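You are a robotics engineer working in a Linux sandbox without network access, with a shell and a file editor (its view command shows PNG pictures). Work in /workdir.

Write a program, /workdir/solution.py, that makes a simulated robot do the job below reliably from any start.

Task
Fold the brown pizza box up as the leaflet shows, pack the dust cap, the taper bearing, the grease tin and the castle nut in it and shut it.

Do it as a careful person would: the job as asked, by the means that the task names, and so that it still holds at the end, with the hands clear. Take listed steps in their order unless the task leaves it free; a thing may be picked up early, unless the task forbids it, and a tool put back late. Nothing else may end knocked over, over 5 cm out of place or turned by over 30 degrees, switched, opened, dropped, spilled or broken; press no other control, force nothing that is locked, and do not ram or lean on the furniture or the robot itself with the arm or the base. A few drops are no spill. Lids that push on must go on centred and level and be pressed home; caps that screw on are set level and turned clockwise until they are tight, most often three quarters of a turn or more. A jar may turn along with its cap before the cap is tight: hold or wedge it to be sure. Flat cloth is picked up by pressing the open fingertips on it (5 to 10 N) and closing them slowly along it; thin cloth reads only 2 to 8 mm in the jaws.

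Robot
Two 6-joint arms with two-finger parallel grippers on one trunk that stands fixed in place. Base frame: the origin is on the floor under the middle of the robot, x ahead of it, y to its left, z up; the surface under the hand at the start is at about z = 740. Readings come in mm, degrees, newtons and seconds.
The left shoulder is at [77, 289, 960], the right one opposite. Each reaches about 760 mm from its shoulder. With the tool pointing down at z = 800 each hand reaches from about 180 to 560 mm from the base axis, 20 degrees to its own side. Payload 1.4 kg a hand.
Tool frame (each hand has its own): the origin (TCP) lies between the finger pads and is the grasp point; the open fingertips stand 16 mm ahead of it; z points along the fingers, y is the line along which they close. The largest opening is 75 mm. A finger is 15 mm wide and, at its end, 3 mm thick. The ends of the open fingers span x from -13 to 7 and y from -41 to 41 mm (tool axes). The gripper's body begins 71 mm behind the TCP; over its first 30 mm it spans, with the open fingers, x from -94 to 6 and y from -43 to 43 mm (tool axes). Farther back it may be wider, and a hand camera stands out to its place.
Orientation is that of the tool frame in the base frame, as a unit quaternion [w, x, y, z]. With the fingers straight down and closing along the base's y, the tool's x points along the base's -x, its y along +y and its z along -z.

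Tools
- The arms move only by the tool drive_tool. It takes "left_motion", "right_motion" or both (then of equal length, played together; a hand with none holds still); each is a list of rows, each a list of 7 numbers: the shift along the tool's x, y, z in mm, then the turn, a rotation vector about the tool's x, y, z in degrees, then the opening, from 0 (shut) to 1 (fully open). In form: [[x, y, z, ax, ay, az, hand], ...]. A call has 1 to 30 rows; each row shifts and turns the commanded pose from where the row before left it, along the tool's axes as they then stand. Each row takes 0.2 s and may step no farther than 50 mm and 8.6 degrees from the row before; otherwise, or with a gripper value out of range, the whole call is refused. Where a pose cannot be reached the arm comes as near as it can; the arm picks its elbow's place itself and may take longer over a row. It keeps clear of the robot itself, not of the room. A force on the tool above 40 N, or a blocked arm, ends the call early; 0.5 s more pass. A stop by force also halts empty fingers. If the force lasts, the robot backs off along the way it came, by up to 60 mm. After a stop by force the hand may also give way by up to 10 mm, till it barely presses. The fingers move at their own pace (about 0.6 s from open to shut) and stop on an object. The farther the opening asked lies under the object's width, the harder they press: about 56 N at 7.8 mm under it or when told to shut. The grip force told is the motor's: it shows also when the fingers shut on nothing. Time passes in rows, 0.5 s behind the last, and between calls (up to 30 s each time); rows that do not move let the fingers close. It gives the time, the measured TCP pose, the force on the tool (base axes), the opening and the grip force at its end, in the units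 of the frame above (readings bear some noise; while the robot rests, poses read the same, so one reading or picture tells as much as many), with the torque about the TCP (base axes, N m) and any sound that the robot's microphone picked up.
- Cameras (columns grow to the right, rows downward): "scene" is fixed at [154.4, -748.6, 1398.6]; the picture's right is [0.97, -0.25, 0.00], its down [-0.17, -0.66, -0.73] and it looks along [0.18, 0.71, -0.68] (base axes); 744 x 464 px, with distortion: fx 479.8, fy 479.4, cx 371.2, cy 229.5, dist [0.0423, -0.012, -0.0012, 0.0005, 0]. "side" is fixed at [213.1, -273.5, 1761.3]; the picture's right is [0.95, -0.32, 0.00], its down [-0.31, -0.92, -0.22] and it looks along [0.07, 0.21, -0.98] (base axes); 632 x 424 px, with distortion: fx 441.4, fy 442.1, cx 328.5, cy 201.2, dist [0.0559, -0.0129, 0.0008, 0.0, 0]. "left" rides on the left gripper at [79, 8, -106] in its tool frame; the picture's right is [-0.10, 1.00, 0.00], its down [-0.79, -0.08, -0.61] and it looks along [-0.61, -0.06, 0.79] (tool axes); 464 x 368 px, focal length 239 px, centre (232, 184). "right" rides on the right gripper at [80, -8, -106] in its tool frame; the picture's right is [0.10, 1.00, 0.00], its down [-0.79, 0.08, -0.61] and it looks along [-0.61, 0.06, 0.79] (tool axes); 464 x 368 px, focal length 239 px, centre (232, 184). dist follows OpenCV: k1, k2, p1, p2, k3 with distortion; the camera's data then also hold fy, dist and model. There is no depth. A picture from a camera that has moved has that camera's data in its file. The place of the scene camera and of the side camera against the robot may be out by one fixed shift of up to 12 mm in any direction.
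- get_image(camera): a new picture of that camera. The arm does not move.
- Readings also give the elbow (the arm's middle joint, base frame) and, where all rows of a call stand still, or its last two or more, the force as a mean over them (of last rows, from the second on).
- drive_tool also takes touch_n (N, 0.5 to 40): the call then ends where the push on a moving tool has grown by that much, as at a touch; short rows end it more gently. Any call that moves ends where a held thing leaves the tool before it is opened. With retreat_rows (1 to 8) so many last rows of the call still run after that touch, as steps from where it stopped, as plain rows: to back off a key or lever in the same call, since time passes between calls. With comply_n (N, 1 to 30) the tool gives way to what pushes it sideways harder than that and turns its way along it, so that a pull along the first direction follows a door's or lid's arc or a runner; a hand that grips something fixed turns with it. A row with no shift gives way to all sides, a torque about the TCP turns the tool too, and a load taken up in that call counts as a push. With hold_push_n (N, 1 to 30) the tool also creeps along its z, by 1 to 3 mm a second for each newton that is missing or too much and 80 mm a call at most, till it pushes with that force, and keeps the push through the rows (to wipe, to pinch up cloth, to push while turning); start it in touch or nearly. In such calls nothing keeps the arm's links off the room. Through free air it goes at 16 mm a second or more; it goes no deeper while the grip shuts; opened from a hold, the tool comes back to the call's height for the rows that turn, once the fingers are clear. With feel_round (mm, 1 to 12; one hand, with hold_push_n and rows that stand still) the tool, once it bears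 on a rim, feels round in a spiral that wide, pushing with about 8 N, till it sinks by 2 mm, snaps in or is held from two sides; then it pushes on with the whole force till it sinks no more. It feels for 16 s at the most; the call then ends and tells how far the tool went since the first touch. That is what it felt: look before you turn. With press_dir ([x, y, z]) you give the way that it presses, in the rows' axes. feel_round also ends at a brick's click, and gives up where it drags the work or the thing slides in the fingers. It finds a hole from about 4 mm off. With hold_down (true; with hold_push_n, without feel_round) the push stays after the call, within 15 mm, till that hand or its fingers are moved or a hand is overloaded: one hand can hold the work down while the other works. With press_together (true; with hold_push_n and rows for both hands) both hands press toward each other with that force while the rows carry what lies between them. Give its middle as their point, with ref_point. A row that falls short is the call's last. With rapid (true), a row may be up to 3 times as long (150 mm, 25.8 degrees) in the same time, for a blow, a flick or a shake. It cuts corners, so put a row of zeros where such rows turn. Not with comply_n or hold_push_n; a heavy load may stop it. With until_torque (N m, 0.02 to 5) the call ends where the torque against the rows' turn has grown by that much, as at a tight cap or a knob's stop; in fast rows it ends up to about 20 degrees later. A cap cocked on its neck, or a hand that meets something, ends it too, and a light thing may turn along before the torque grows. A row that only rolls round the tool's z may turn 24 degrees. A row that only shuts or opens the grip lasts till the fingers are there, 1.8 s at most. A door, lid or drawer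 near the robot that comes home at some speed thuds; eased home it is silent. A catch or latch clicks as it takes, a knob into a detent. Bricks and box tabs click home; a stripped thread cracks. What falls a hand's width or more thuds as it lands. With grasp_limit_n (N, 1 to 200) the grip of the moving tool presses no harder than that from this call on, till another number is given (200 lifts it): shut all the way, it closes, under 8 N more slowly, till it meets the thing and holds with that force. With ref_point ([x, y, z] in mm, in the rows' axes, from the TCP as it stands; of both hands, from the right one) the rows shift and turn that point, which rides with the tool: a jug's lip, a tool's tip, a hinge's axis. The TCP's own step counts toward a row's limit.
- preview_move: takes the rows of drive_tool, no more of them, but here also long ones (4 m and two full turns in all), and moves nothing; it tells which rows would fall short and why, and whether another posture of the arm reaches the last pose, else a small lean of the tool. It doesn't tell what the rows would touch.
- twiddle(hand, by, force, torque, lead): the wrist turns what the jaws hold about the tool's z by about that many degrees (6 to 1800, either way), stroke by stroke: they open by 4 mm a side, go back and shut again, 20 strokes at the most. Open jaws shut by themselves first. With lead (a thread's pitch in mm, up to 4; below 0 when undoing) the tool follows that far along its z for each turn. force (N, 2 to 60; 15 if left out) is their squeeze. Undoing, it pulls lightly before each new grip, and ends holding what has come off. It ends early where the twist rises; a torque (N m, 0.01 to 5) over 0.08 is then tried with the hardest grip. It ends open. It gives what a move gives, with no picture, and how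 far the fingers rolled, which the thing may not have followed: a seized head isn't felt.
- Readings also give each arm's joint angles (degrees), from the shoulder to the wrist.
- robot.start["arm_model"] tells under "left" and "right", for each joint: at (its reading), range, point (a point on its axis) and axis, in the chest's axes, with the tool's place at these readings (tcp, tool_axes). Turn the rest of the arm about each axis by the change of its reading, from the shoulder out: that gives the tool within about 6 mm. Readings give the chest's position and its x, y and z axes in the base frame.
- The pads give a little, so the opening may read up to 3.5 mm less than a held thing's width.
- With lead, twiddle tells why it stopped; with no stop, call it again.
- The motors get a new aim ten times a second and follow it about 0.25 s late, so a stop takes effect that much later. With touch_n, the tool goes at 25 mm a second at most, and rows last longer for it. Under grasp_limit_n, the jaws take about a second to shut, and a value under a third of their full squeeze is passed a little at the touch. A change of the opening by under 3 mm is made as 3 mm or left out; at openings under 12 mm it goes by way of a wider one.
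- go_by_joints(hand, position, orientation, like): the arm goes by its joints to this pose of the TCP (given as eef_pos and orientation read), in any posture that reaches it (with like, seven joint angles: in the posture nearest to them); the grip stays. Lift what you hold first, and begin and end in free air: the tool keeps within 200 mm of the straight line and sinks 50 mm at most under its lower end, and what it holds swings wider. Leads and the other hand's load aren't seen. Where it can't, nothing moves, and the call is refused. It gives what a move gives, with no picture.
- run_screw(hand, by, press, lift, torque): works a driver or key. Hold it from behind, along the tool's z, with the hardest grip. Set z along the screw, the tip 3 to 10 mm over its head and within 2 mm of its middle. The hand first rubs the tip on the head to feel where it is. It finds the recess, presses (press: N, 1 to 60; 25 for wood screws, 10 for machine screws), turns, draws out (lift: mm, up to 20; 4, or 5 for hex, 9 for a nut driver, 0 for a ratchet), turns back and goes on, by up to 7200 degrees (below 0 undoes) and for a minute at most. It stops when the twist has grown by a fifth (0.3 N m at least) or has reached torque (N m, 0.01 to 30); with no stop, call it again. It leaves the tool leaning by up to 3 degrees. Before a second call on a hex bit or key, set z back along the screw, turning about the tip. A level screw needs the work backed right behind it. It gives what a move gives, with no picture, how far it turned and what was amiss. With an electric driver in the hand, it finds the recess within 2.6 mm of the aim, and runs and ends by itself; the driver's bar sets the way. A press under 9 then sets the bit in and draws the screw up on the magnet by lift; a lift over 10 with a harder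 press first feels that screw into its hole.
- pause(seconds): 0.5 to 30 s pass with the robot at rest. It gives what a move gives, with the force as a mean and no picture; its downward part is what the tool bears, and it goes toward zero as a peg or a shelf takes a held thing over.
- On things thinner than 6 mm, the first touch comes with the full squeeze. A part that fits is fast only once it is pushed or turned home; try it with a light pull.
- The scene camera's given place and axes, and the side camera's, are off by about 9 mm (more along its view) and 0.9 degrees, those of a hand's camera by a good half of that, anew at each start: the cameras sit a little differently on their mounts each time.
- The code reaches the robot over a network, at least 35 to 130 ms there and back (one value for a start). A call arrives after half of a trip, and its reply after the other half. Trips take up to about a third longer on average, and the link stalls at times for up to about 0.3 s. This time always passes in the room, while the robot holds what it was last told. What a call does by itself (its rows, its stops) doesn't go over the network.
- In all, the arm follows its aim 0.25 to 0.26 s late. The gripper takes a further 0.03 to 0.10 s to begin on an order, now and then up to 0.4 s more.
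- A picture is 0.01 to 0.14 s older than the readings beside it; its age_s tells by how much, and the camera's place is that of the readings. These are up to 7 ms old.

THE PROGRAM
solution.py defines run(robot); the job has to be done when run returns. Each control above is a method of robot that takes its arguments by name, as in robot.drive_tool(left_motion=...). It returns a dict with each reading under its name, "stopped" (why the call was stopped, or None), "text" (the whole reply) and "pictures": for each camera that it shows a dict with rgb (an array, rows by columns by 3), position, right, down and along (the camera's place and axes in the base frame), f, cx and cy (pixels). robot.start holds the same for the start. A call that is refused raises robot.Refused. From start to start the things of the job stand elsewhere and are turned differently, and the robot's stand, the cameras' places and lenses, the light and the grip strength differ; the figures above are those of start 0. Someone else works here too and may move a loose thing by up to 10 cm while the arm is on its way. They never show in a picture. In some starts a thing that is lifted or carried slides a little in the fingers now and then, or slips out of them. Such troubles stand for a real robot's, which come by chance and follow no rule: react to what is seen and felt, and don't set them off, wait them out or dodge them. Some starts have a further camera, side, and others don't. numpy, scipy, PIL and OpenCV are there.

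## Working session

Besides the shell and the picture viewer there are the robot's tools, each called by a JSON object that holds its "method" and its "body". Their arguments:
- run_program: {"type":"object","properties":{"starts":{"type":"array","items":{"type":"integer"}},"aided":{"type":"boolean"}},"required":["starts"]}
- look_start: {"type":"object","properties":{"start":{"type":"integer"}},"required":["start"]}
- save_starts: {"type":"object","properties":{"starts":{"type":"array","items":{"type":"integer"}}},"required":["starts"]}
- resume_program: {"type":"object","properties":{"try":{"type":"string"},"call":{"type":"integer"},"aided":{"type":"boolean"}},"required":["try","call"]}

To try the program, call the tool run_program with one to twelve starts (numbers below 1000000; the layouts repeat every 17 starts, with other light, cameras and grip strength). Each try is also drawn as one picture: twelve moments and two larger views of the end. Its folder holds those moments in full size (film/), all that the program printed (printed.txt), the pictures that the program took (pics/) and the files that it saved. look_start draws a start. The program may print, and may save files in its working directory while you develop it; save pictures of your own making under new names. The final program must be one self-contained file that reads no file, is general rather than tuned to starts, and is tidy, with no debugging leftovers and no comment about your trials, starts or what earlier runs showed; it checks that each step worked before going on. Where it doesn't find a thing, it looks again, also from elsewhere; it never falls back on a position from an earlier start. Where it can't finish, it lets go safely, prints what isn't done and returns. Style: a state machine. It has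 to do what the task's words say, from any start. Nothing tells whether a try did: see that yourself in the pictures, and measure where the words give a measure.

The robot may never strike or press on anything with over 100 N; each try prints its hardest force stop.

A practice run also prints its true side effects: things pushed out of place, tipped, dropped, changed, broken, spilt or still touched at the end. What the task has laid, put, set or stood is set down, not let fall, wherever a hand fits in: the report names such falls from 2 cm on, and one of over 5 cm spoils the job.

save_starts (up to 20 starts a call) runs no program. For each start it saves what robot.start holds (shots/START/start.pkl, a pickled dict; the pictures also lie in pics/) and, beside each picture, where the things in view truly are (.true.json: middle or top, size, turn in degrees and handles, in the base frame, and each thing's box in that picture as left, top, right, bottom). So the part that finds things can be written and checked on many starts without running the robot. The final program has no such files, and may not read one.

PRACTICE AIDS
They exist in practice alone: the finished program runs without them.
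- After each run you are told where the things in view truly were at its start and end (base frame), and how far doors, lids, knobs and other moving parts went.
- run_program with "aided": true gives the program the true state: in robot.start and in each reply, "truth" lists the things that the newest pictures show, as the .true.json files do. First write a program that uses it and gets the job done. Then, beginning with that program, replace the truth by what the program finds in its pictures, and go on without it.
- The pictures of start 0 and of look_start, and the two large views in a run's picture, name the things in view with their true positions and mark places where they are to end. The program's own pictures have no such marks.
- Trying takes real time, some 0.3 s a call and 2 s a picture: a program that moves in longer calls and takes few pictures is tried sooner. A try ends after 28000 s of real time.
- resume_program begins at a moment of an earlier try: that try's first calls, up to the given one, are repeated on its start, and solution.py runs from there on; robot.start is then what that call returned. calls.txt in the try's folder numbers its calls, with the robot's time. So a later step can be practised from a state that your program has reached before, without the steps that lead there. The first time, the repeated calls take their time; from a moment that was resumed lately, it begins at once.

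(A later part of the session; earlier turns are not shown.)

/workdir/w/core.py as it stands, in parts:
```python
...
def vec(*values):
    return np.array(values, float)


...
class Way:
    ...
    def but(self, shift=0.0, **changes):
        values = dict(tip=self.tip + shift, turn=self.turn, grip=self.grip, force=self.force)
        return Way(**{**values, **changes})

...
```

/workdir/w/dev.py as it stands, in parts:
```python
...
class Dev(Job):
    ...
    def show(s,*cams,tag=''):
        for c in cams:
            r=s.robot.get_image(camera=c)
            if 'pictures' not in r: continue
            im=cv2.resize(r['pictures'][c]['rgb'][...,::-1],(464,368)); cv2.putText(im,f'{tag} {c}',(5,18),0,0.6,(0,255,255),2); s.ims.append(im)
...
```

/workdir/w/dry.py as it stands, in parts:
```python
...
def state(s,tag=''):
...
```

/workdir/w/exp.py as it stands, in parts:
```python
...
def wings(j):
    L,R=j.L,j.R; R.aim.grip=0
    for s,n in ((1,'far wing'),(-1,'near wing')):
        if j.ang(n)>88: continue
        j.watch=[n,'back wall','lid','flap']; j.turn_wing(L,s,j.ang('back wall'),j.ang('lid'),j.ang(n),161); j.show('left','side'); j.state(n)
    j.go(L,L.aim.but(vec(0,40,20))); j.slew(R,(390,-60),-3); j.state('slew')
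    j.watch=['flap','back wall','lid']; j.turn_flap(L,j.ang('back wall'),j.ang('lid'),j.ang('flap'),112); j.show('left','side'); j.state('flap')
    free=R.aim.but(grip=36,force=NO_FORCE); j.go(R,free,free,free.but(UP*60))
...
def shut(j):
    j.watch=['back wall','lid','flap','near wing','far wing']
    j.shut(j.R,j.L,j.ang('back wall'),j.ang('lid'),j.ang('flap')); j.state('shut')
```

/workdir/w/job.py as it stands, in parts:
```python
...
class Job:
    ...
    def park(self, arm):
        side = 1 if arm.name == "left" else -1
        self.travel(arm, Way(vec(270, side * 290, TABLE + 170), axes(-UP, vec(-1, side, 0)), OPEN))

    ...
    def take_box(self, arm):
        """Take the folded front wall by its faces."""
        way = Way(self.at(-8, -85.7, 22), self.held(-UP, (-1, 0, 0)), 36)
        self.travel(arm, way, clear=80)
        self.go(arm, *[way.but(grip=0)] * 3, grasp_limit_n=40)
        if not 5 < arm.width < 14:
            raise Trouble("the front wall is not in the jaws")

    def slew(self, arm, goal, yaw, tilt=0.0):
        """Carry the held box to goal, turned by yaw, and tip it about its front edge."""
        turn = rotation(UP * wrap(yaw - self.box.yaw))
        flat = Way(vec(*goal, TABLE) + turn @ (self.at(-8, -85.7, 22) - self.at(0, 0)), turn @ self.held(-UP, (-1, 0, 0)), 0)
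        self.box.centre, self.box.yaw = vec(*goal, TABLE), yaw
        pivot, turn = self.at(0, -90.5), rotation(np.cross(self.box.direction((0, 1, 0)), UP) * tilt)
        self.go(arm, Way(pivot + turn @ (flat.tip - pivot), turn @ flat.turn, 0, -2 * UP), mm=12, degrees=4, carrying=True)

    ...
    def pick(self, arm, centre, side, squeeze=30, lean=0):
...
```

```bash
cd /workdir; cat w/exp.py w/dev.py w/shape.py w/dry.py w/ov.py
```

```text
from dev import *
F=(0,-1,0); B=(0,1,0)
def stand(j,name,s):
    L,R=j.L,j.R; f=Flap(name,(84*s,-20),(s,0),51,172); j.watch=[name,name[:-4]+'front ear']
    j.travel(R,Way(j.at(100*s,-40,85),j.leaning(F,39),75))
    j.pin(L,Way(j.at(-10*s,45,3),j.leaning(B,39),70),24)
    for k in range(3):
        j.frame(); j.pinned=(L,L.now.tip); a=j.ang(name)
        ok=j.bend(R,f,F,a,160+4*k); j.go(R,R.aim.but(UP*50+vec(0,-50,0))); j.robot.get_image(camera='side'); j.state(name)
        if j.ang(name)>89.5: break
    j.unpin(70)
def sides(j):
    L,R=j.L,j.R; j.park(L); j.goal=(372,-60)
    j.drag(R,(0,-10),F,j.goal,0); j.state('drag'); name='near side'; j.watch=[name]
    for k in range(3):
        if j.ang(name)>4: break
        j.prise(R,Flap(name,(-84,-55),(-1,0),51,172),F,j.ang(name),21); j.state('prise')
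    stand(j,'near side',-1); j.watch=['near side','far side']
    j.pin(L,Way(j.at(104,30,3),j.leaning(B,39),0),22)
    a=j.ang('near side')
    j.heave(R,Way(j.at(-85.5-24*cos(a),-50,26),j.leaning(F,43,(-1,0,0),90-a),30),j.at(85.5,0,1.5),j.box.direction((0,1,0)),46); j.show('right'); j.state('heave')
    stand(j,'far side',1)
def ears(j,first=0):
    for end,arm,other in ((-1,j.R,j.L),(1,j.L,j.R))[first:]:
        j.travel(arm,Way(j.at(0,150*end,110),j.held(-UP,(-1,end,0)),44))
        j.pin(other,Way(j.at(0,-125*end,3),j.leaning((0,-end,0),30),70),18)
        for s,n in ((1,'far'),(-1,'near')):
            name=f"{n} {'front' if end<0 else 'back'} ear"; j.watch=[name,n+' side']; j.frame(); j.pinned=(other,other.now.tip)
            j.turn_ear(arm,s,end,j.ang(n+' side'),j.ang(name),153); j.state(name)
        j.unpin(70)
def front_entry(j):
    L,R=j.L,j.R; j.watch=['front wall','wall top','inner wall','near side']
    j.pin(R,Way(j.at(0,-124,3),j.leaning(F,39),0),18)
    a=j.ang('near side')
    j.heave(L,Way(j.at(-83,30,29),j.leaning(B,35),36),j.at(0,-89,1.5),j.box.direction((1,0,0)),42,1.0); j.show('left'); j.state('fheave')
def front(j):
    L,R=j.L,j.R; j.watch=['front wall','wall top','inner wall','near side']
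    j.pin(L,Way(j.at(0,35,3),j.leaning(B,39),30),22); j.frame()
    j.roll_over(R,j.ang('front wall'),j.ang('wall top')+j.ang('inner wall')); j.unpin(70); j.go(L,L.aim.but(vec(0,90,20))); j.state('front')
    j.seat(R); j.state('seat')
def lid(j):
    L,R=j.L,j.R; j.watch=['back wall','lid','flap']
    j.take_box(R); j.slew(R,(376,-60),0); j.state('take')
    j.raise_lid(L,R); j.slew(R,(400,-60),23); j.show('left','side'); j.state('raise'); wings(j)
def wings(j):
    L,R=j.L,j.R; R.aim.grip=0
    for s,n in ((1,'far wing'),(-1,'near wing')):
        if j.ang(n)>88: continue
        j.watch=[n,'back wall','lid','flap']; j.turn_wing(L,s,j.ang('back wall'),j.ang('lid'),j.ang(n),161); j.show('left','side'); j.state(n)
    j.go(L,L.aim.but(vec(0,40,20))); j.slew(R,(390,-60),-3); j.state('slew')
    j.watch=['flap','back wall','lid']; j.turn_flap(L,j.ang('back wall'),j.ang('lid'),j.ang('flap'),112); j.show('left','side'); j.state('flap')
    free=R.aim.but(grip=36,force=NO_FORCE); j.go(R,free,free,free.but(UP*60))
def pack(j):
    L,R=j.L,j.R; j.watch=[]; P={'dust cap':(291,-372),'taper bearing':(398,-391),'grease tin':(440,370),'castle nut':(306,323)}
    j.park(L); j.pick(L,(548,400),vec(-1,-.2,0),lean=25); w=L.aim; e=w.but(vec(-108,-30,0)); j.go(L,w.but(UP*15),e.but(UP*15),e.but(pace=4),*[e.but(grip=75)]*3,e.but(UP*50,grip=75))
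    for arm,n,u,v,side,ps in ((R,'taper bearing',33,-31,(.55,-1,0),(0,-1,0)),(R,'dust cap',-33,-31,(-1,-1,0),(0,-1,0)),(L,'grease tin',33,35,(.55,1,0),(-1,0,0)),(L,'castle nut',-33,35,(-1,1,0),(0,1,0))):
        j.pick(arm,P[n],vec(*ps)); j.go(arm,arm.aim.but(UP*(66 if arm is R else 100))); T=j.held(-UP,side); arm is L and j.go(L,Way(j.at(-30,390,190),T,0),Way(j.at(-30,215,190),T,0),Way(j.at(u,v,85),T,0)); j.put(arm,u,v,side)
        if arm is L: j.go(L,Way(j.at(-30,215,190),T,75),Way(j.at(-30,390,190),T,75),Way(j.at(-30,390,110),T,75))
        if n=='dust cap': j.park(R)
    j.show('left'); j.state('packed')
def shut(j):
    j.watch=['back wall','lid','flap','near wing','far wing']
    j.shut(j.R,j.L,j.ang('back wall'),j.ang('lid'),j.ang('flap')); j.state('shut')
import pickle, os, traceback
from job import *
np.set_printoptions(precision=1,suppress=True,linewidth=200)
NAMES={'near side':'left side','far side':'right side','near wing':'left lid wing','far wing':'right lid wing','flap':'lid flap','near front ear':'left front ear','far front ear':'right front ear','near back ear':'left back ear','far back ear':'right back ear'}
class TBox:
    flip=1
    def direction(s,d): return rotation(UP*s.yaw)@(np.array(d,float)*[1,s.flip,1])
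    def point(s,p): return s.centre+s.direction(p)
class Spy:
    def __init__(s,r): s.r=r; s.start=r.start; s.K={}; s.n=0; s.wall=0; s.upd(r.start); s.Refused=r.Refused; s.log={}
    def upd(s,r):
        new={t['name'].replace('brown pizza box','').strip():t for t in r.get('truth',[])}; s.K.update(new)
        if '' in new:
            b=new['']; loc=lambda p:rotation(-UP*b['yaw'])@(np.array(p)-b['centre'])
            lid=s.K.get('lid',{}).get('now',0); x=vec(51+168*cos(lid),168*sin(lid))
            if 'pivot' in new.get('lid flap',{}): p=loc(new['lid flap']['pivot']); s.wall=float(np.degrees(np.arctan2(p[2],p[1]-89)-np.arctan2(x[1],x[0])))
            elif 'pivot' in new.get('lid',{}): p=loc(new['lid']['pivot']); s.wall=float(np.degrees(np.arctan2(p[2],p[1]-89)))
            elif 'back wall' in new: s.wall=new['back wall']['now']
    def __getattr__(s,k):
        def f(**kw):
            r=getattr(s.r,k)(**kw); s.n+=1; s.upd(r)
            for l in r['text'].split('\n'):
                if any(w in l for w in('sound','click','heard','leant','thud')): print('  >',l[:150])
            return r
        return f
class Dev(Job):
    watch=()
    def __init__(s,robot,resume=None):
        s.robot=Spy(robot); s.body=Body(s.robot); s.L,s.R=s.body.arms; s.ims=[]; s.pinned=None
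        st,cal=pickle.load(open('/workdir/w/cal7.pkl','rb'))
        for a in s.body.arms:
            b=Arm(st,a.name); a.__dict__.update({k:getattr(b,k) for k in('zero','points','hinges','tcp','tool')}); a.errors=np.array(cal[a.name][:12]); a.read(robot.start); a.settle(min(a.width,75))
        s.box=TBox(); s.frame(); s.rows=[]; om=s.body.move
        def move(paths,*a,**k):
            om(paths,*a,**k); r=s.body.reply
            for a in paths: s.rows.append(dict(arm=a.name,cmd=a.inverse(*a.command,a.aim_joints,-10)[0],q=a.joints,F=a.load,M=np.array(r.get(a.name+'_moment',[0,0,0])),ff=a.aim.force,aim=a.aim_joints))
        s.body.move=move
    def frame(s): t=s.robot.K['']; s.box.centre=vec(*t['centre'][:2],TABLE); s.box.yaw=t['yaw']
    def ang(s,n):
        K=s.robot.K
        if n=='back wall': return s.robot.wall
        return K.get(NAMES.get(n,n),{}).get('now',90 if n.endswith((' side',' ear')) else 0)
    def trace(s,arm,tag='',x=None):
        a='/'.join(f'{s.ang(n):.0f}' for n in s.watch)
        if tag: print(f'{tag}({a} a{x:.0f} w{arm.width:.0f} f{arm.squeeze:.0f} F{arm.load[2]:.0f})',end=' ')
        else: print(f'({x or 0:.0f}){a}',end=' ')
    def note(s,arm,crease,outward,flap,reached=0,extra=0):
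        n=arm.now; f=n.tip+n.turn[:,1]*np.sign(n.turn[:,1]@outward)*n.grip/2-crease-s.drift()-UP*toe(n.turn); a=s.ang(flap.name); L=flap.length
        print(f'({reached:.0f}) {a:.0f}:'+(f'd{L*sin(a)-f[2]-1.5:.0f}' if a<70 else f'r{norm([f@outward,f[2]]):.0f}')+f'x{extra:.0f}',end=' ')
    def note2(s,arm,crease,outward,flap,reached=0,extra=0):
        c=arm.inverse(*arm.command,arm.aim_joints,-10)[0]
        print(f'{s.ang(flap.name):.0f} tip',(arm.now.tip-crease).round(),'miss',(arm.aim.tip-arm.now.tip).round(),'FF',arm.aim.force.round(),'F',arm.load.round(),'dq',c-arm.joints)
    def show(s,*cams,tag=''):
        for c in cams:
            r=s.robot.get_image(camera=c)
            if 'pictures' not in r: continue
            im=cv2.resize(r['pictures'][c]['rgb'][...,::-1],(464,368)); cv2.putText(im,f'{tag} {c}',(5,18),0,0.6,(0,255,255),2); s.ims.append(im)
    def state(s,tag=''):
        [s.robot.get_image(camera=c) for c in('side','scene')]; s.frame(); b=s.robot.K['']; print('\n#',s.robot.n,tag,b['centre'],b['yaw'],b['tilt'],{''.join(w[0] for w in k.split())+k[-1]:round(t['now']) for k,t in s.robot.K.items() if abs(t.get('now',0))>1.5},'bw',round(s.ang('back wall')))
    def sheet(s,cols=4):
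        if not s.ims: return
        ims=s.ims[-12:]; ims+=[ims[0]*0]*(-len(ims)%cols)
        cv2.imwrite('/workdir/w/o.png',np.vstack([np.hstack(ims[i:i+cols]) for i in range(0,len(ims),cols)]))
def wrap_run(fn):
    def run(robot):
        j=Dev(robot)
        try: fn(j)
        except Exception as e: print('\nERR',repr(e)[:300],[(f.name,f.lineno) for f in traceback.extract_tb(e.__traceback__)][1:])
        pickle.dump(j.rows,open('rows.pkl','wb')); j.show('left','right','side','scene',tag='end'); j.state('end'); j.sheet()
        pickle.dump({k:v for k,v in j.body.reply.items() if k!='pictures'}|{'truth':list(j.robot.K.values())},open('last.pkl','wb'))
    return run
from core import *

# ----------------------------------------------------------------- the box
# Box frame: u runs across, away from the robot; v towards the lid; w up from the table.

CARD = 3.0


def halves(*points):
    """An outline that is the same on both sides of the middle line."""
    return [*points, *[(-u, v) for u, v in points[::-1]]]


def net():
    """The panels of the blank: name, parent, a point on the crease, the way the panel points from it, its outline."""
    panels = [("base", None, (0, 0), (0, 0), halves((84, -89), (84, 89))),
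              ("front", "base", (0, -89), (0, -1), halves((85.5, -89), (85.5, -140))),
              ("top", "front", (0, -140), (0, -1), halves((81, -140), (81, -146.5))),
              ("inner", "top", (0, -146.5), (0, -1), halves((81, -146.5), (78, -195), (62, -195), (60, -198), (32, -198), (30, -195))),
              ("back", "base", (0, 89), (0, 1), halves((84, 89), (84, 140))),
              ("lid", "back", (0, 140), (0, 1), halves((79.5, 140), (79.5, 308))),
              ("flap", "lid", (0, 308), (0, 1), halves((75, 308), (63, 352)))]
    for s, side in ((-1, "near"), (1, "far")):
        flipped = lambda points, end=1: [(s * u, end * v) for u, v in points]
        panels.append((side, "base", (84 * s, 0), (s, 0), flipped([(84, -86), (135, -86), (135, 86), (84, 86)])))
        ear = [(87, 86), (133, 86), (133, 125), (123, 145), (87, 145)]
        for end, name in ((-1, "front"), (1, "back")):
            panels.append((f"{side} {name} ear", side, (0, 86 * end), (0, end), flipped(ear, end)))
        wing = [(79.5, 143), (88, 146), (96.2, 153.5), (110.8, 171.7), (122.6, 194.5), (122.6, 286), (79.5, 302.7)]
        panels.append((f"{side} wing", "lid", (79.5 * s, 0), (s, 0), flipped(wing)))
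    return panels


NET = net()
PANELS = [panel[0] for panel in NET]


class Box:
    """Where the box lies, and how far each crease is bent."""

    def __init__(self, centre, yaw, flip=1):
        self.centre, self.yaw, self.flip = vec(*centre[:2], TABLE), yaw, flip
        self.angles = dict.fromkeys(PANELS[1:], 0.0)

    def basis(self):
        return rotation(UP * self.yaw) * vec(1, self.flip, 1)

    def direction(self, d):
        return self.basis() @ np.array(d, float)

    def point(self, p):
        return self.centre + self.direction(p)

    def frames(self):
        """For each panel the matrix and shift that carry points of the flat blank's middle plane into the room."""
        frames = {"base": (self.basis(), self.centre + UP * CARD / 2)}
        for name, parent, crease, outward, _ in NET[1:]:
            turn, shift = frames[parent]
            fold, crease = rotation(vec(outward[1], -outward[0], 0) * self.angles[name]), vec(*crease, 0)
            frames[name] = turn @ fold, shift + turn @ (crease - fold @ crease)
        return frames
"""dry run of solution.py: python3 w/dry.py [runs/NNN/last.pkl]"""
import sys,pickle,runpy,os; sys.path.insert(0,'/workdir/w')
from core import *
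class Fake:
    Refused=RuntimeError
    def __init__(s):
        st,_=pickle.load(open('/workdir/w/cal7.pkl','rb')); s.start=dict(st); s.start['truth']=[dict(name='brown pizza box',centre=[433,-53,741],yaw=0,tilt=0)]
        if len(sys.argv)>1 and sys.argv[1].endswith('pkl'): s.start.update(pickle.load(open('/workdir/'+sys.argv[1],'rb')))
        s.t=s.start['truth']; s.worst=[9e9,None]
    def reply(s):
        s.t=[]
        r=dict(s.start); r.update(text='',stopped=None,truth=s.t); r.pop('pictures',None); return r
    def drive_tool(s,**k): return s.reply()
    def get_image(s,**k): return s.reply()
    pause=get_image
import core,dev
om=Body.move; osolve=Arm.solve; stats={}
def move(s,paths,*a,**k):
    rows,state=s.plan(paths,*( a or (k.get('mm',30),k.get('degrees',7))))
    for arm in paths: arm.aim,arm.aim_joints,arm.command=state[arm]; arm.joints=arm.aim_joints; arm.width=max(0,min(75,arm.aim.grip)) if arm.aim.grip>0 else 8
    s.robot.n+=1
ARMS=[]
def cloud(s,j):
    tcp,R,P,A=s.forward(j+s.errors[:6]); tip,T=s.true_pose(j); P=(P-tcp)@R@T.T+tip-T@TIP; o=tip-T@TIP
    pts=[(x,y,z,r) for y in(-38,38) for x,z,r in((0,10,6),(-12,-12,10),(-45,-36,12),(-5,-36,12))]
    pts+=[(x,y,z,12) for x in(-82,-44,-6) for y in(-40,0,40) for z in(-65,-92)]+[(85,0,-115,24),(40,0,-120,12),(-44,0,-130,34),(-44,0,-165,38)]
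    C=[np.r_[o+T@np.array(p[:3]),p[3]] for p in pts]+[np.r_[P[3]+(P[2]-P[3])*t,38] for t in np.linspace(0,1,6)]+[np.r_[P[4],32]]
    return np.array(C)
def solve(s,way,near):
    j,l=osolve(s,way,near); m=np.minimum(l-s.limits[:,0],s.limits[:,1]-l); i=m.argmin(); d=stats.setdefault(s.name,{})
    if m[i]<d.get('margin',[99])[0]: d['margin']=[round(m[i]),i+1,way.tip.round().tolist()]
    if j[2]<d.get('elbow',999): d['elbow']=round(j[2])
    C=cloud(s,j); s.C=C
    def rec(k,c):
        if c<d.get(k,[999])[0]: d[k]=[round(c),way.tip.round().tolist()]
    g=np.linalg.norm(np.c_[np.maximum(0,C[:,0]-170),np.maximum(0,np.abs(C[:,2]-830)-30)],axis=1)-C[:,3]; rec('plat',g.min()); os.environ.get('V') and g.min()<8 and print(g.argmin(),C[g.argmin()].round())
    rec('table',(C[8:,2]-C[8:,3]).min()-740)
    for o in ARMS:
        if o is not s and hasattr(o,'C'): rec('hands',(np.linalg.norm(C[:,None,:3]-o.C[None,:,:3],axis=2)-C[:,None,3]-o.C[None,:,3]).min())
    if s not in ARMS: ARMS.append(s)
    return j,l
Body.move=move; Arm.solve=solve
ost=dev.Dev.state
def state(s,tag=''):
    for k in ('near side','far side'):
        if tag==k: s.robot.K[dev.NAMES[k]]={'now':92}
    if tag=='bheave': s.robot.K['back wall']={'now':13}
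    if tag=='raise': s.robot.wall=40; s.robot.K['lid']={'now':12}
    if tag in('take','raise','slew'): s.robot.K[''].update(centre=s.box.centre,yaw=s.box.yaw)
    if tag=='prise': s.robot.K['left side']={'now':8}
    if tag=='heave': s.robot.K['right side']={'now':20}
    if tag=='drag': s.robot.K['']['centre']=[*s.goal,741]; s.robot.K['']['yaw']=0
    s.frame(); print(tag,*[f'\n   {k} {v}'.replace('.0','').replace('np.int64','') for k,v in stats.items()]); stats.clear()
dev.Dev.state=state; dev.Dev.note=lambda *a,**k:None; dev.Dev.trace=lambda s,a,tag='',x=0:print(tag,round(x),end=' ') if tag[:4]=='grip' else None
os.chdir('/tmp'); runpy.run_path('/workdir/solution.py')['run'](Fake())
"""overlay helpers"""
import sys,json,glob; sys.path.insert(0,'/workdir/w')
from shape import *
import pickle
np.set_printoptions(precision=1,suppress=True,linewidth=200)
ST,CAL=pickle.load(open('/workdir/w/cal7.pkl','rb'))
def camof(p): return np.array(p['position']),np.array([p['right'],p['down'],p['along']]).T
def nominal(st,h):
    a=Arm(st,h); c,R=camof(st['pictures'][h]); p,T=a.reading; return T.T@(c-p),T.T@R
def truecam(h,p):
    a=Arm(ST,h); a.errors=np.array(CAL[h][:12]); m,M=nominal(ST,h); c,R=camof(p); U,_,V=np.linalg.svd(R@M.T); T=U@V; tcp=c-T@m
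    q=a.inverse(tcp,T,a.joints*vec(1,1,1,1,1,0),-10)[0]; tip,T2=a.true_pose(q); x=np.array(CAL[h][12:])
    return tip-T2@TIP+T2@(m+x[:3]),T2@rotation(x[3:])@M,q
def draw(im,box,c,R,f=238.9,cx=232,cy=184,k=2,col=(0,0,255)):
    F=box.frames()
    for name,_,_,_,poly in NET:
        P=np.c_[poly,np.zeros(len(poly))]@F[name][0].T+F[name][1]
        for a,b in zip(P,np.roll(P,-1,0)):
            d=(np.linspace(a,b,24)-c)@R; d=d[d[:,2]>15]
            for x in (d[:,:2]/d[:,2:]*f+[cx,cy]+.5)*k-.5:
                if abs(x).max()<3000: cv2.circle(im,(int(round(x[0])),int(round(x[1]))),1,col,-1)
    return im
```

```bash
cd /workdir; cat > solution.py <<'EOF'
import sys; sys.path.insert(0,'/workdir/w')
from exp import *
@wrap_run
def run(j):
    L,R=j.L,j.R
    if 'Fake' in str(j.robot.r): j.take_box(j.R); j.robot.K['right lid wing']={'now':0}
    R.aim.grip=0; j.go(L,L.aim.but(vec(0,30,20)))
    j.state('go'); j.slew(j.R,(397,-60),23); j.show('left'); j.state('raise'); wings(j); j.park(L)
    for p,u,side in (((398,-391),33,(.55,-1,0)),((291,-372),-33,(-1,-1,0))):
        j.pick(R,p,vec(0,-1,0)); j.put(R,u,-31,side)
    j.show('right'); j.state('packed')
EOF
python3 w/dry.py runs/057_start7/last.pkl 2>&1 | tail -30
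```

```text
ERR Trouble('the left hand cannot reach [367. 305. 814.] [-31.  66.  82.  92.  21. -56.]') [('run', 7), ('go', 50), ('move', 35), ('move', 19), ('plan', 238), ('solve', 30), ('solve', 206)]
end 
   right {'margin': [23, (4), [402, -142, 820]], 'elbow': 77, 'plat': [132, [402, -142, 762]], 'table': [91, [402, -142, 762]]} 
   left {'margin': [2, (4), [367, 290, 804]], 'elbow': 85, 'plat': [64, [367, 290, 804]], 'table': [29, [367, 290, 804]], 'hands': [357, [367, 290, 804]]}
```

```bash
cd /workdir; ls runs | tail -8; sed -n 190,205p runs/057_start7/calls.txt | cut -c1-200; tail -5 runs/057_start7/calls.txt | cut -c1-200; cat runs/059_start7/solution.py 2>/dev/null; python3 w/dry.py runs/056_start7/last.pkl 2>&1 | tail -30
```

```text
053_start7
054_start7
055_start7
056_start7
057_start7
058_start7
059_start7
060_start7
190 401.1 s pause
191 401.2 s get_image
192 401.3 s get_image
193 405.7 s drive_tool
194 407.5 s drive_tool
195 407.6 s get_image
196 407.8 s get_image
197 407.9 s get_image
198 410.9 s drive_tool
199 411.0 s get_image
200 411.1 s get_image
201 411.2 s get_image
202 411.3 s get_image
203 411.4 s get_image
199 411.0 s get_image
200 411.1 s get_image
201 411.2 s get_image
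202 411.3 s get_image
203 411.4 s get_image
import sys; sys.path.insert(0,'/workdir/w')
from exp import *
@wrap_run
def run(j):
    j.state('go'); j.go(j.L,j.L.aim.but(vec(0,30,20))); j.slew(j.R,(400,-60),23); j.show('left'); j.state('go'); wings(j)
go 
   right {'margin': [26, (4), [377, -134, 837]], 'elbow': 90, 'plat': [93, [367, -141, 762]], 'table': [91, [367, -141, 762]]} 
   left {'margin': [51, (5), [383, 38, 813]], 'elbow': 108, 'plat': [163, [383, 23, 803]], 'table': [86, [383, 23, 803]], 'hands': [98, [383, 23, 803]]}
raise 
   right {'margin': [29, (4), [423, -142, 762]], 'elbow': 73, 'plat': [101, [375, -141, 762]], 'table': [91, [423, -142, 762]], 'hands': [101, [423, -142, 762]]}
grip((129, 31, 16, -1), 0) 12 far wing 
   left {'margin': [5, (4), [419, 203, 962]], 'elbow': 70, 'plat': [90, [365, 143, 882]], 'table': [126, [383, 38, 843]], 'hands': [104, [383, 38, 902]]}
grip((130, 32, 8, -1), 0) 11 near wing 
   left {'margin': [12, (3), [213, 88, 877]], 'elbow': 93, 'plat': [7, [213, 88, 877]], 'table': [154, [213, 88, 877]], 'hands': [185, [344, 130, 976]]}
slew 
   left {'margin': [35, (4), [247, 139, 954]], 'elbow': 125, 'plat': [95, [247, 119, 944]], 'table': [252, [247, 119, 944]], 'hands': [224, [247, 119, 944]]} 
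   right {'margin': [30, (4), [417, -142, 762]], 'elbow': 76, 'plat': [103, [378, -145, 762]], 'table': [91, [378, -145, 762]], 'hands': [242, [417, -142, 762]]}
grip((-10, 20, 70, -1), 0) 12 flap 
   left {'margin': [33, (4), [247, 139, 962]], 'elbow': 97, 'plat': [98, [415, 220, 828]], 'table': [104, [415, 220, 828]], 'hands': [145, [415, 220, 828]]}
packed 
   right {'margin': [22, (6), [398, -391, 810]], 'elbow': 78, 'plat': [69, [291, -372, 752]], 'table': [69, [398, -391, 740]], 'hands': [213, [355, -89, 814]]} 
   left {'margin': [22, (4), [270, 290, 910]], 'elbow': 107, 'plat': [86, [270, 290, 910]], 'table': [217, [399, 239, 894]], 'hands': [287, [399, 239, 894]]}
end
```

{"method": "resume_program", "body": {"try": "057_start7", "call": 197, "aided": true}}

```text
start 7: the program ran to its end; ended at 525 s after 68 calls; force stops 0; side effects: none; picture: runs/061_start7/film.png
truly, at the start (base frame, mm): brown pizza box middle [433.0, -53.0, 741.0], turned 0.0 degrees; dust cap middle [291.0, -372.0, 749.0], turned -15.0 degrees; brown pizza box inside top [433.0, -51.0, 743.0], turned 0.0 degrees; taper bearing middle [398.0, -391.0, 749.0], turned -2.0 degrees; grease tin middle [548.0, 400.0, 749.0], turned -127.0 degrees; castle nut middle [306.0, 323.0, 749.0], turned 110.0 degrees; brown pizza box left front ear middle [323.0, -167.0, 741.0], turned to -0.0 degrees (shut 90.0, open 0.0); brown pizza box wall top middle [433.0, -196.0, 741.0], turned to -0.0 degrees (shut 90.0, open 0.0); brown pizza box front wall middle [433.0, -168.0, 741.0], turned to -0.0 degrees (shut 90.0, open 0.0); brown pizza box inner wall middle [432.0, -225.0, 741.0], turned to -0.0 degrees (shut 90.0, open 0.0); brown pizza box left side middle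 [323.0, -52.0, 741.0], turned to 0.0 degrees (shut 90.0, open 0.0); brown pizza box left back ear middle [324.0, 62.0, 741.0], turned to 0.0 degrees (shut 90.0, open 0.0); brown pizza box right front ear middle [542.0, -168.0, 741.0], turned to -0.0 degrees (shut 90.0, open 0.0); brown pizza box left lid wing middle [335.0, 175.0, 741.0], turned to 0.0 degrees (shut 90.0, open 0.0); brown pizza box back wall middle [434.0, 62.0, 741.0], turned to -0.0 degrees (shut 90.0, open 0.0); brown pizza box right side middle [543.0, -53.0, 741.0], turned to 0.0 degrees (shut 90.0, open 0.0)
truly, at the end (base frame, mm): brown pizza box middle [395.0, -62.0, 741.0], turned -1.0 degrees; dust cap middle [364.0, -92.0, 752.0], turned -60.0 degrees; brown pizza box inside top [395.0, -61.0, 743.0], turned -1.0 degrees; taper bearing middle [427.0, -94.0, 752.0], turned 26.0 degrees; grease tin middle [548.0, 400.0, 749.0], turned -127.0 degrees; castle nut middle [306.0, 323.0, 749.0], turned 110.0 degrees; brown pizza box wall top middle [395.0, -148.0, 792.0], turned to 93.0 degrees (shut 90.0, open 0.0); brown pizza box left front ear middle [340.0, -148.0, 767.0], turned to 89.6 degrees (shut 90.0, open 0.0); brown pizza box inner wall middle [395.0, -144.0, 767.0], turned to 86.1 degrees (shut 90.0, open 0.0); brown pizza box left side middle [312.0, -61.0, 767.0], turned to 90.1 degrees (shut 90.0, open 0.0); brown pizza box front wall middle [395.0, -152.0, 767.0], turned to 89.5 degrees (shut 90.0, open 0.0); brown pizza box right side middle [479.0, -63.0, 767.0], turned to 90.1 degrees (shut 90.0, open 0.0); brown pizza box left back ear middle [341.0, 25.0, 767.0], turned to 87.9 degrees (shut 90.0, open 0.0); brown pizza box right back ear middle [452.0, 23.0, 767.0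], turned to 88.8 degrees (shut 90.0, open 0.0); brown pizza box lid flap middle [399.0, 233.0, 838.0], turned to 62.2 degrees (shut 90.0, open 0.0); brown pizza box back wall middle [397.0, 52.0, 746.0], turned to 11.1 degrees (shut 90.0, open 0.0)
truly, parts that move: brown pizza box left front ear turns from 90 (shut) to 0 (open) degrees: -0 at the start, -0 to 89.6 on the way, 89.6 at the end; brown pizza box wall top turns from 90 (shut) to 0 (open) degrees: -0 at the start, -0 to 94.3 on the way, 93 at the end; brown pizza box front wall turns from 90 (shut) to 0 (open) degrees: -0 at the start, -0 to 89.9 on the way, 89.5 at the end; brown pizza box inner wall turns from 90 (shut) to 0 (open) degrees: -0 at the start, -0 to 86.5 on the way, 86.1 at the end; brown pizza box left side turns from 90 (shut) to 0 (open) degrees: 0 at the start, 0 to 90.1 on the way, 90.1 at the end; brown pizza box left back ear turns from 90 (shut) to 0 (open) degrees: 0 at the start, 0 to 88 on the way, 87.9 at the end; brown pizza box right front ear turns from 90 (shut) to 0 (open) degrees: -0 at the start, -0 to -0 on the way, -0 at the end; brown pizza box left lid wing turns from 90 (shut) to 0 (open) degrees: 0 at the start, 0 to 155 on the way, 90.2 at the end

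# 3 go [377.0, -60.0, 742.0] 22.0 0 {'wtp': 94, 'fwl': 90, 'iwl': 86, 'lfer': 90, 'lse': 90, 'rse': 90, 'ld': 13, 'lber': 88, 'rber': 89} bw 40

# 7 raise [391.0, -58.0, 742.0] 24.0 0 {'wtp': 94, 'fwl': 90, 'iwl': 86, 'lfer': 90, 'lse': 90, 'rse': 90, 'ld': 13, 'lber': 88, 'rber': 89} bw 39
grip((129, 31, 16, -1), 0)(1/41/12/1 a12 w2 f54 F0) peak(157/38/12/-18 a0 w2 f54 F-1) 
# 18 far wing [392.0, -59.0, 742.0] 24.0 0 {'wtp': 94, 'fwl': 90, 'iwl': 86, 'lfer': 90, 'lfp': -7, 'lse': 90, 'rlwg': 91, 'rse': 90, 'ld': 12, 'lber': 88, 'rber': 89} bw 40
grip((130, 32, 8, -1), 0)(1/41/11/-7 a11 w2 f58 F0) peak(155/39/11/-17 a0 w2 f58 F2) 
# 29 near wing [392.0, -59.0, 742.0] 24.0 0 {'wtp': 94, 'fwl': 90, 'iwl': 86, 'lfer': 90, 'lfp': -7, 'lse': 90, 'rlwg': 91, 'rse': 90, 'ld': 10, 'lber': 88, 'rber': 89, 'llwg': 90} bw 40

# 33 slew [396.0, -63.0, 741.0] 0.0 0 {'wtp': 94, 'fwl': 90, 'iwl': 86, 'lfer': 90, 'lfp': -7, 'lse': 90, 'rlwg': 91, 'rse': 90, 'ld': 10, 'lber': 88, 'rber': 89, 'llwg': 90} bw 39
grip((-10, 20, 70, -1), 0)(-9/40/11 a12 w2 f58 F-0) peak(109/11/14 a0 w2 f58 F2) 
# 43 flap [396.0, -62.0, 741.0] -1.0 0 {'wtp': 94, 'fwl': 90, 'iwl': 86, 'lfer': 90, 'lfp': 62, 'lse': 90, 'rlwg': 91, 'rse': 90, 'ld': 12, 'lber': 88, 'rber': 89, 'llwg': 90} bw 11
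pick(62/11/12 a-2 w49 f28 F4) lift(62/11/12 a7 w49 f28 F-5) put(62/11/12 a0 w49 f28 F3) pick(62/11/12 a-1 w50 f26 F-0) lift(62/11/12 a9 w50 f26 F-2) put(62/11/12 a0 w50 f26 F4) 
# 62 packed [395.0, -62.0, 741.0] -1.0 0 {'wtp': 93, 'fwl': 90, 'iwl': 86, 'lfer': 90, 'lfp': 62, 'lse': 90, 'rlwg': 91, 'rse': 90, 'ld': 12, 'lber': 88, 'rber': 89, 'llwg': 90, 'bwl': 11} bw 11

# 68 end [395.0, -62.0, 741.0] -1.0 0 {'wtp': 93, 'fwl': 90, 'iwl': 86, 'lfer': 90, 'lfp': 62, 'lse': 90, 'rlwg': 91, 'rse': 90, 'ld': 12, 'lber': 88, 'rber': 89, 'llwg': 90, 'bwl': 11} bw 11
```

```bash
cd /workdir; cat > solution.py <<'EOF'
import sys; sys.path.insert(0,'/workdir/w')
from exp import *
@wrap_run
def run(j):
    j.state('go'); shut(j)
EOF
python3 w/dry.py runs/061_start7/last.pkl 2>&1 | tail -30; sed -n 255,262p runs/061_start7/calls.txt
```

```text
go
shut 
   right {'margin': [26, (4), [386, -133, 858]], 'elbow': 84, 'plat': [104, [385, -184, 768]], 'table': [45, [385, -184, 768]], 'hands': [6, [386, -129, 845]]} 
   left {'margin': [13, (4), [401, 260, 886]], 'elbow': 82, 'plat': [84, [268, 286, 909]], 'table': [45, [397, 55, 768]], 'hands': [25, [395, -35, 850]]}
end
255 521.8 s drive_tool
256 523.9 s drive_tool
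257 524.0 s get_image
258 524.1 s get_image
259 524.2 s get_image
260 524.3 s get_image
261 524.4 s get_image
262 524.5 s get_image
```

View /workdir/w/o.png

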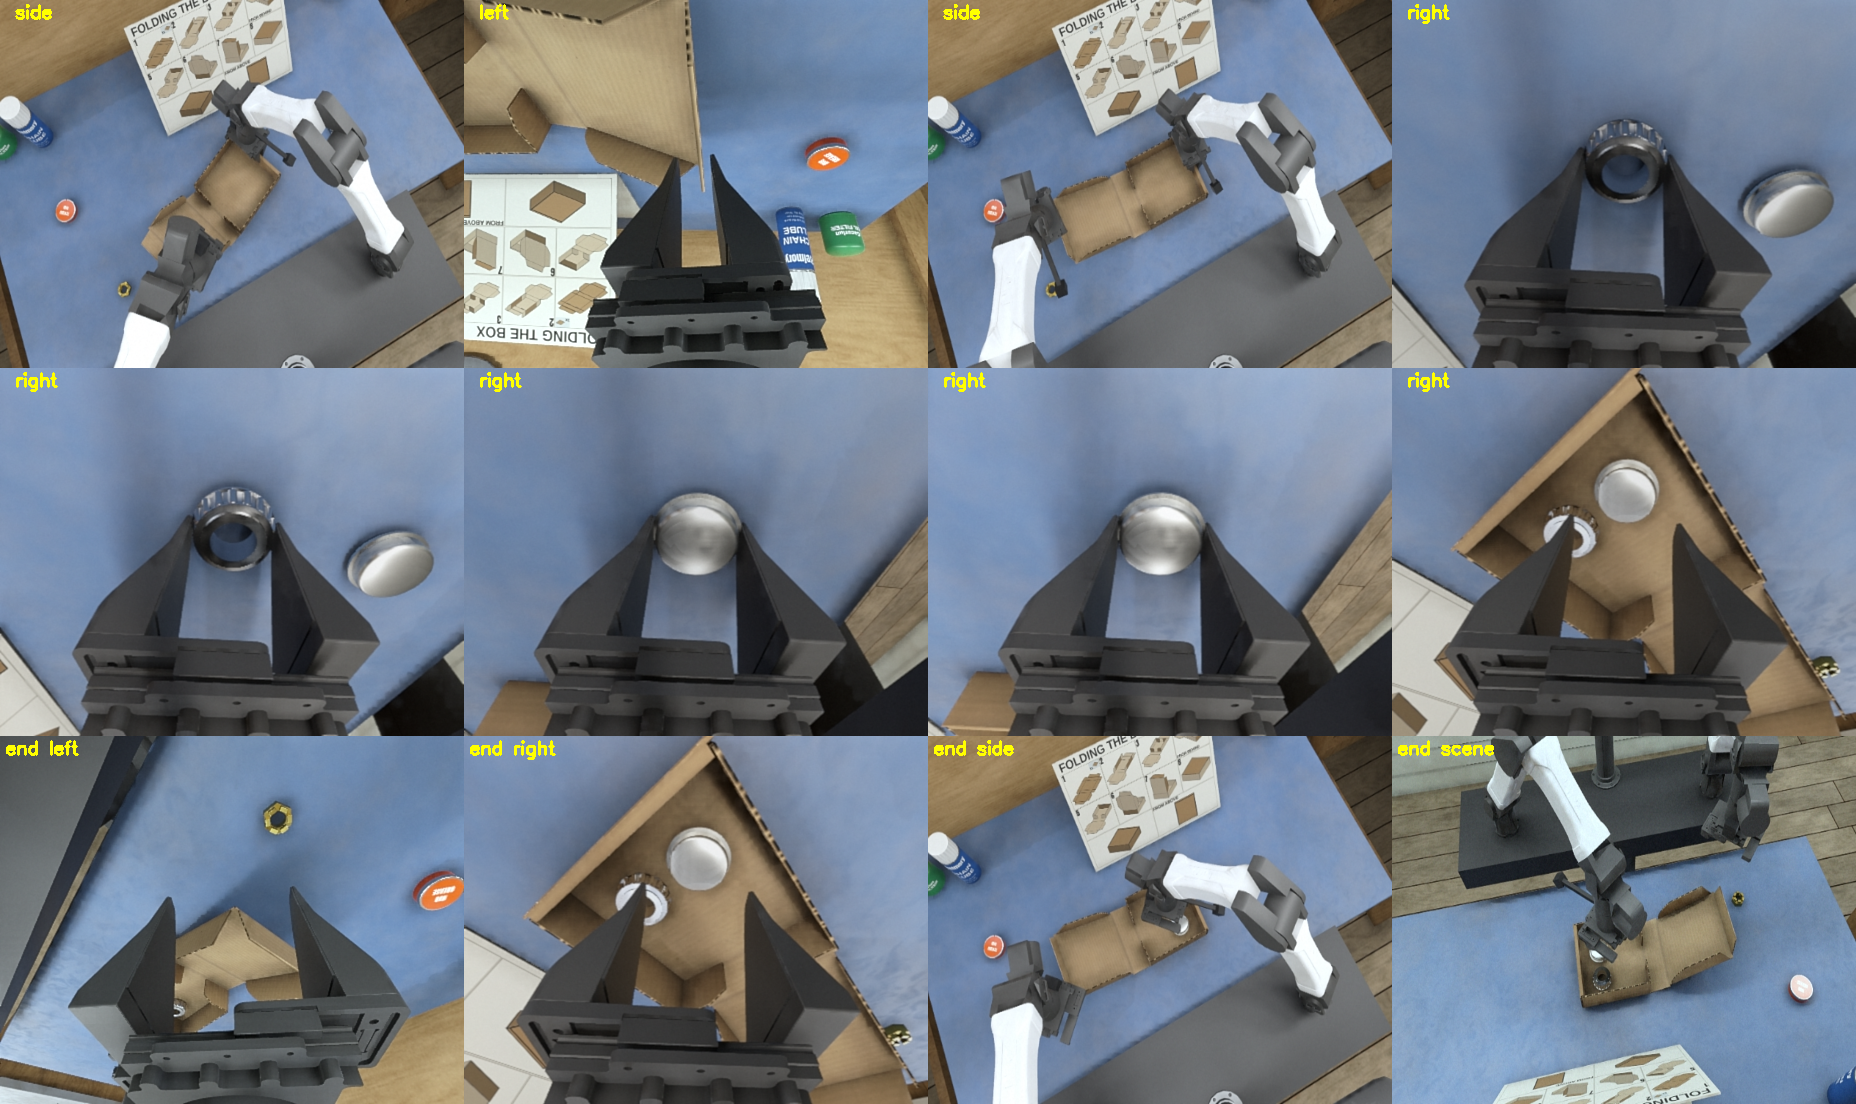

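{"method": "resume_program", "body": {"try": "061_start7", "call": 259, "aided": true}}

```text
start 7: the program ran to its end; ended at 565 s after 39 calls; force stops 0; side effects: kit box flap is still touched; picture: runs/062_start7/film.png
truly, at the start (base frame, mm): brown pizza box middle [433.0, -53.0, 741.0], turned 0.0 degrees; dust cap middle [291.0, -372.0, 749.0], turned -15.0 degrees; brown pizza box inside top [433.0, -51.0, 743.0], turned 0.0 degrees; taper bearing middle [398.0, -391.0, 749.0], turned -2.0 degrees; grease tin middle [548.0, 400.0, 749.0], turned -127.0 degrees; castle nut middle [306.0, 323.0, 749.0], turned 110.0 degrees; brown pizza box left front ear middle [323.0, -167.0, 741.0], turned to -0.0 degrees (shut 90.0, open 0.0); brown pizza box wall top middle [433.0, -196.0, 741.0], turned to -0.0 degrees (shut 90.0, open 0.0); brown pizza box front wall middle [433.0, -168.0, 741.0], turned to -0.0 degrees (shut 90.0, open 0.0); brown pizza box inner wall middle [432.0, -225.0, 741.0], turned to -0.0 degrees (shut 90.0, open 0.0); brown pizza box left side middle [323.0, -52.0, 741.0], turned to 0.0 degrees (shut 90.0, open 0.0); brown pizza box left back ear middle [324.0, 62.0, 741.0], turned to 0.0 degrees (shut 90.0, open 0.0); brown pizza box right front ear middle [542.0, -168.0, 741.0], turned to -0.0 degrees (shut 90.0, open 0.0); brown pizza box left lid wing middle [335.0, 175.0, 741.0], turned to 0.0 degrees (shut 90.0, open 0.0); brown pizza box back wall middle [434.0, 62.0, 741.0], turned to -0.0 degrees (shut 90.0, open 0.0); brown pizza box right side middle [543.0, -53.0, 741.0], turned to 0.0 degrees (shut 90.0, open 0.0)
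truly, at the end (base frame, mm): brown pizza box middle [396.0, -59.0, 741.0], turned -2.0 degrees; grease tin middle [548.0, 400.0, 749.0], turned -127.0 degrees; castle nut middle [306.0, 323.0, 749.0], turned 110.0 degrees; brown pizza box lid flap middle [393.0, -146.0, 816.0], turned to 64.6 degrees (shut 90.0, open 0.0); brown pizza box wall top middle [393.0, -145.0, 792.0], turned to 92.9 degrees (shut 90.0, open 0.0); brown pizza box front wall middle [393.0, -148.0, 767.0], turned to 89.5 degrees (shut 90.0, open 0.0); brown pizza box inner wall middle [393.0, -141.0, 767.0], turned to 86.3 degrees (shut 90.0, open 0.0); brown pizza box left front ear middle [338.0, -143.0, 767.0], turned to 89.6 degrees (shut 90.0, open 0.0); brown pizza box back wall middle [398.0, 30.0, 767.0], turned to 90.2 degrees (shut 90.0, open 0.0); brown pizza box lid middle [396.0, -52.0, 813.0], turned to 76.0 degrees (shut 90.0, open 0.0); brown pizza box left back ear middle [343.0, 29.0, 767.0], turned to 89.7 degrees (shut 90.0, open 0.0); brown pizza box left lid wing middle [316.0, -57.0, 794.0], turned to 89.4 degrees (shut 90.0, open 0.0); brown pizza box right lid wing middle [475.0, -62.0, 794.0], turned to 90.5 degrees (shut 90.0, open 0.0); brown pizza box left side middle [311.0, -56.0, 767.0], turned to 89.9 degrees (shut 90.0, open 0.0); brown pizza box right side middle [480.0, -61.0, 767.0], turned to 89.8 degrees (shut 90.0, open 0.0); box leaflet middle [693.0, -141.0, 873.0], turned -91.0 degrees
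truly, parts that move: brown pizza box left front ear turns from 90 (shut) to 0 (open) degrees: -0 at the start, -0 to 89.6 on the way, 89.6 at the end; brown pizza box wall top turns from 90 (shut) to 0 (open) degrees: -0 at the start, -0 to 94.3 on the way, 92.9 at the end; brown pizza box front wall turns from 90 (shut) to 0 (open) degrees: -0 at the start, -0 to 90.8 on the way, 89.5 at the end; brown pizza box inner wall turns from 90 (shut) to 0 (open) degrees: -0 at the start, -0 to 86.5 on the way, 86.3 at the end; brown pizza box left side turns from 90 (shut) to 0 (open) degrees: 0 at the start, 0 to 90.1 on the way, 89.9 at the end; brown pizza box left back ear turns from 90 (shut) to 0 (open) degrees: 0 at the start, 0 to 116.3 on the way, 89.7 at the end; brown pizza box right front ear turns from 90 (shut) to 0 (open) degrees: -0 at the start, -0 to -0 on the way, -0 at the end; brown pizza box left lid wing turns from 90 (shut) to 0 (open) degrees: 0 at the start, 0 to 155 on the way, 89.4 at the end

# 2 go [395.0, -62.0, 741.0] -1.0 0 {'wtp': 93, 'lfer': 90, 'iwl': 86, 'lse': 90, 'fwl': 90, 'rse': 90, 'lber': 88, 'rber': 89, 'lfp': 62, 'bwl': 11} bw 20
lid125(90/29/62/90/91 a0 w0 f12 F2) lid135(90/39/62/90/91 a0 w0 f11 F1) lid145(90/50/62/90/91 a0 w0 f12 F3) lid152(90/57/62/90/91 a0 w0 f12 F2) lid158(90/64/62/90/91 a0 w0 f12 F3) straddle(90/66/62/90/91 a0 w40 f0 F3) backed(90/67/63/90/91 a0 w40 f1 F1) tuck(86/72/84/90/91 a0 w37 f1 F0) tuck(84/70/114/90/91 a0 w28 f1 F2) in(86/78/118/89/91 a0 w28 f1 F3) down(91/82/62/89/91 a0 w50 f0 F27) off(90/76/64/89/90 a0 w50 f0 F-2) 
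# 33 shut [396.0, -59.0, 741.0] -2.0 0 {'wtp': 93, 'lfer': 90, 'iwl': 86, 'lse': 90, 'fwl': 90, 'rse': 90, 'lber': 90, 'rber': 90, 'lfp': 65, 'bwl': 90, 'llwg': 89, 'ld': 76, 'rlwg': 90} bw 90

# 39 end [396.0, -59.0, 741.0] -2.0 0 {'wtp': 93, 'lfer': 90, 'iwl': 86, 'lse': 90, 'fwl': 90, 'rse': 90, 'lber': 90, 'rber': 90, 'lfp': 65, 'bwl': 90, 'llwg': 89, 'ld': 76, 'rlwg': 90} bw 90
```

```bash
cd /workdir; ls runs | tail -3; cat runs/062_start7/printed.txt | tail -8 | cut -c1-600
```

```text
060_start7
061_start7
062_start7

# 2 go [395.0, -62.0, 741.0] -1.0 0 {'wtp': 93, 'lfer': 90, 'iwl': 86, 'lse': 90, 'fwl': 90, 'rse': 90, 'lber': 88, 'rber': 89, 'lfp': 62, 'bwl': 11} bw 20
lid125(90/29/62/90/91 a0 w0 f12 F2) lid135(90/39/62/90/91 a0 w0 f11 F1) lid145(90/50/62/90/91 a0 w0 f12 F3) lid152(90/57/62/90/91 a0 w0 f12 F2) lid158(90/64/62/90/91 a0 w0 f12 F3) straddle(90/66/62/90/91 a0 w40 f0 F3) backed(90/67/63/90/91 a0 w40 f1 F1) tuck(86/72/84/90/91 a0 w37 f1 F0) tuck(84/70/114/90/91 a0 w28 f1 F2) in(86/78/118/89/91 a0 w28 f1 F3) down(91/82/62/89/91 a0 w50 f0 F27) off(90/76/64/89/90 a0 w50 f0 F-2) 
# 33 shut [396.0, -59.0, 741.0] -2.0 0 {'wtp': 93, 'lfer': 90, 'iwl': 86, 'lse': 90, 'fwl': 90, 'rse': 90, 'lber': 90, 'rber': 90, 'lfp': 65, 'bwl': 90, 'llwg': 89, 'ld': 76, 'rlwg': 90} bw 90

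# 39 end [396.0, -59.0, 741.0] -2.0 0 {'wtp': 93, 'lfer': 90, 'iwl': 86, 'lse': 90, 'fwl': 90, 'rse': 90, 'lber': 90, 'rber': 90, 'lfp': 65, 'bwl': 90, 'llwg': 89, 'ld': 76, 'rlwg': 90} bw 90
```

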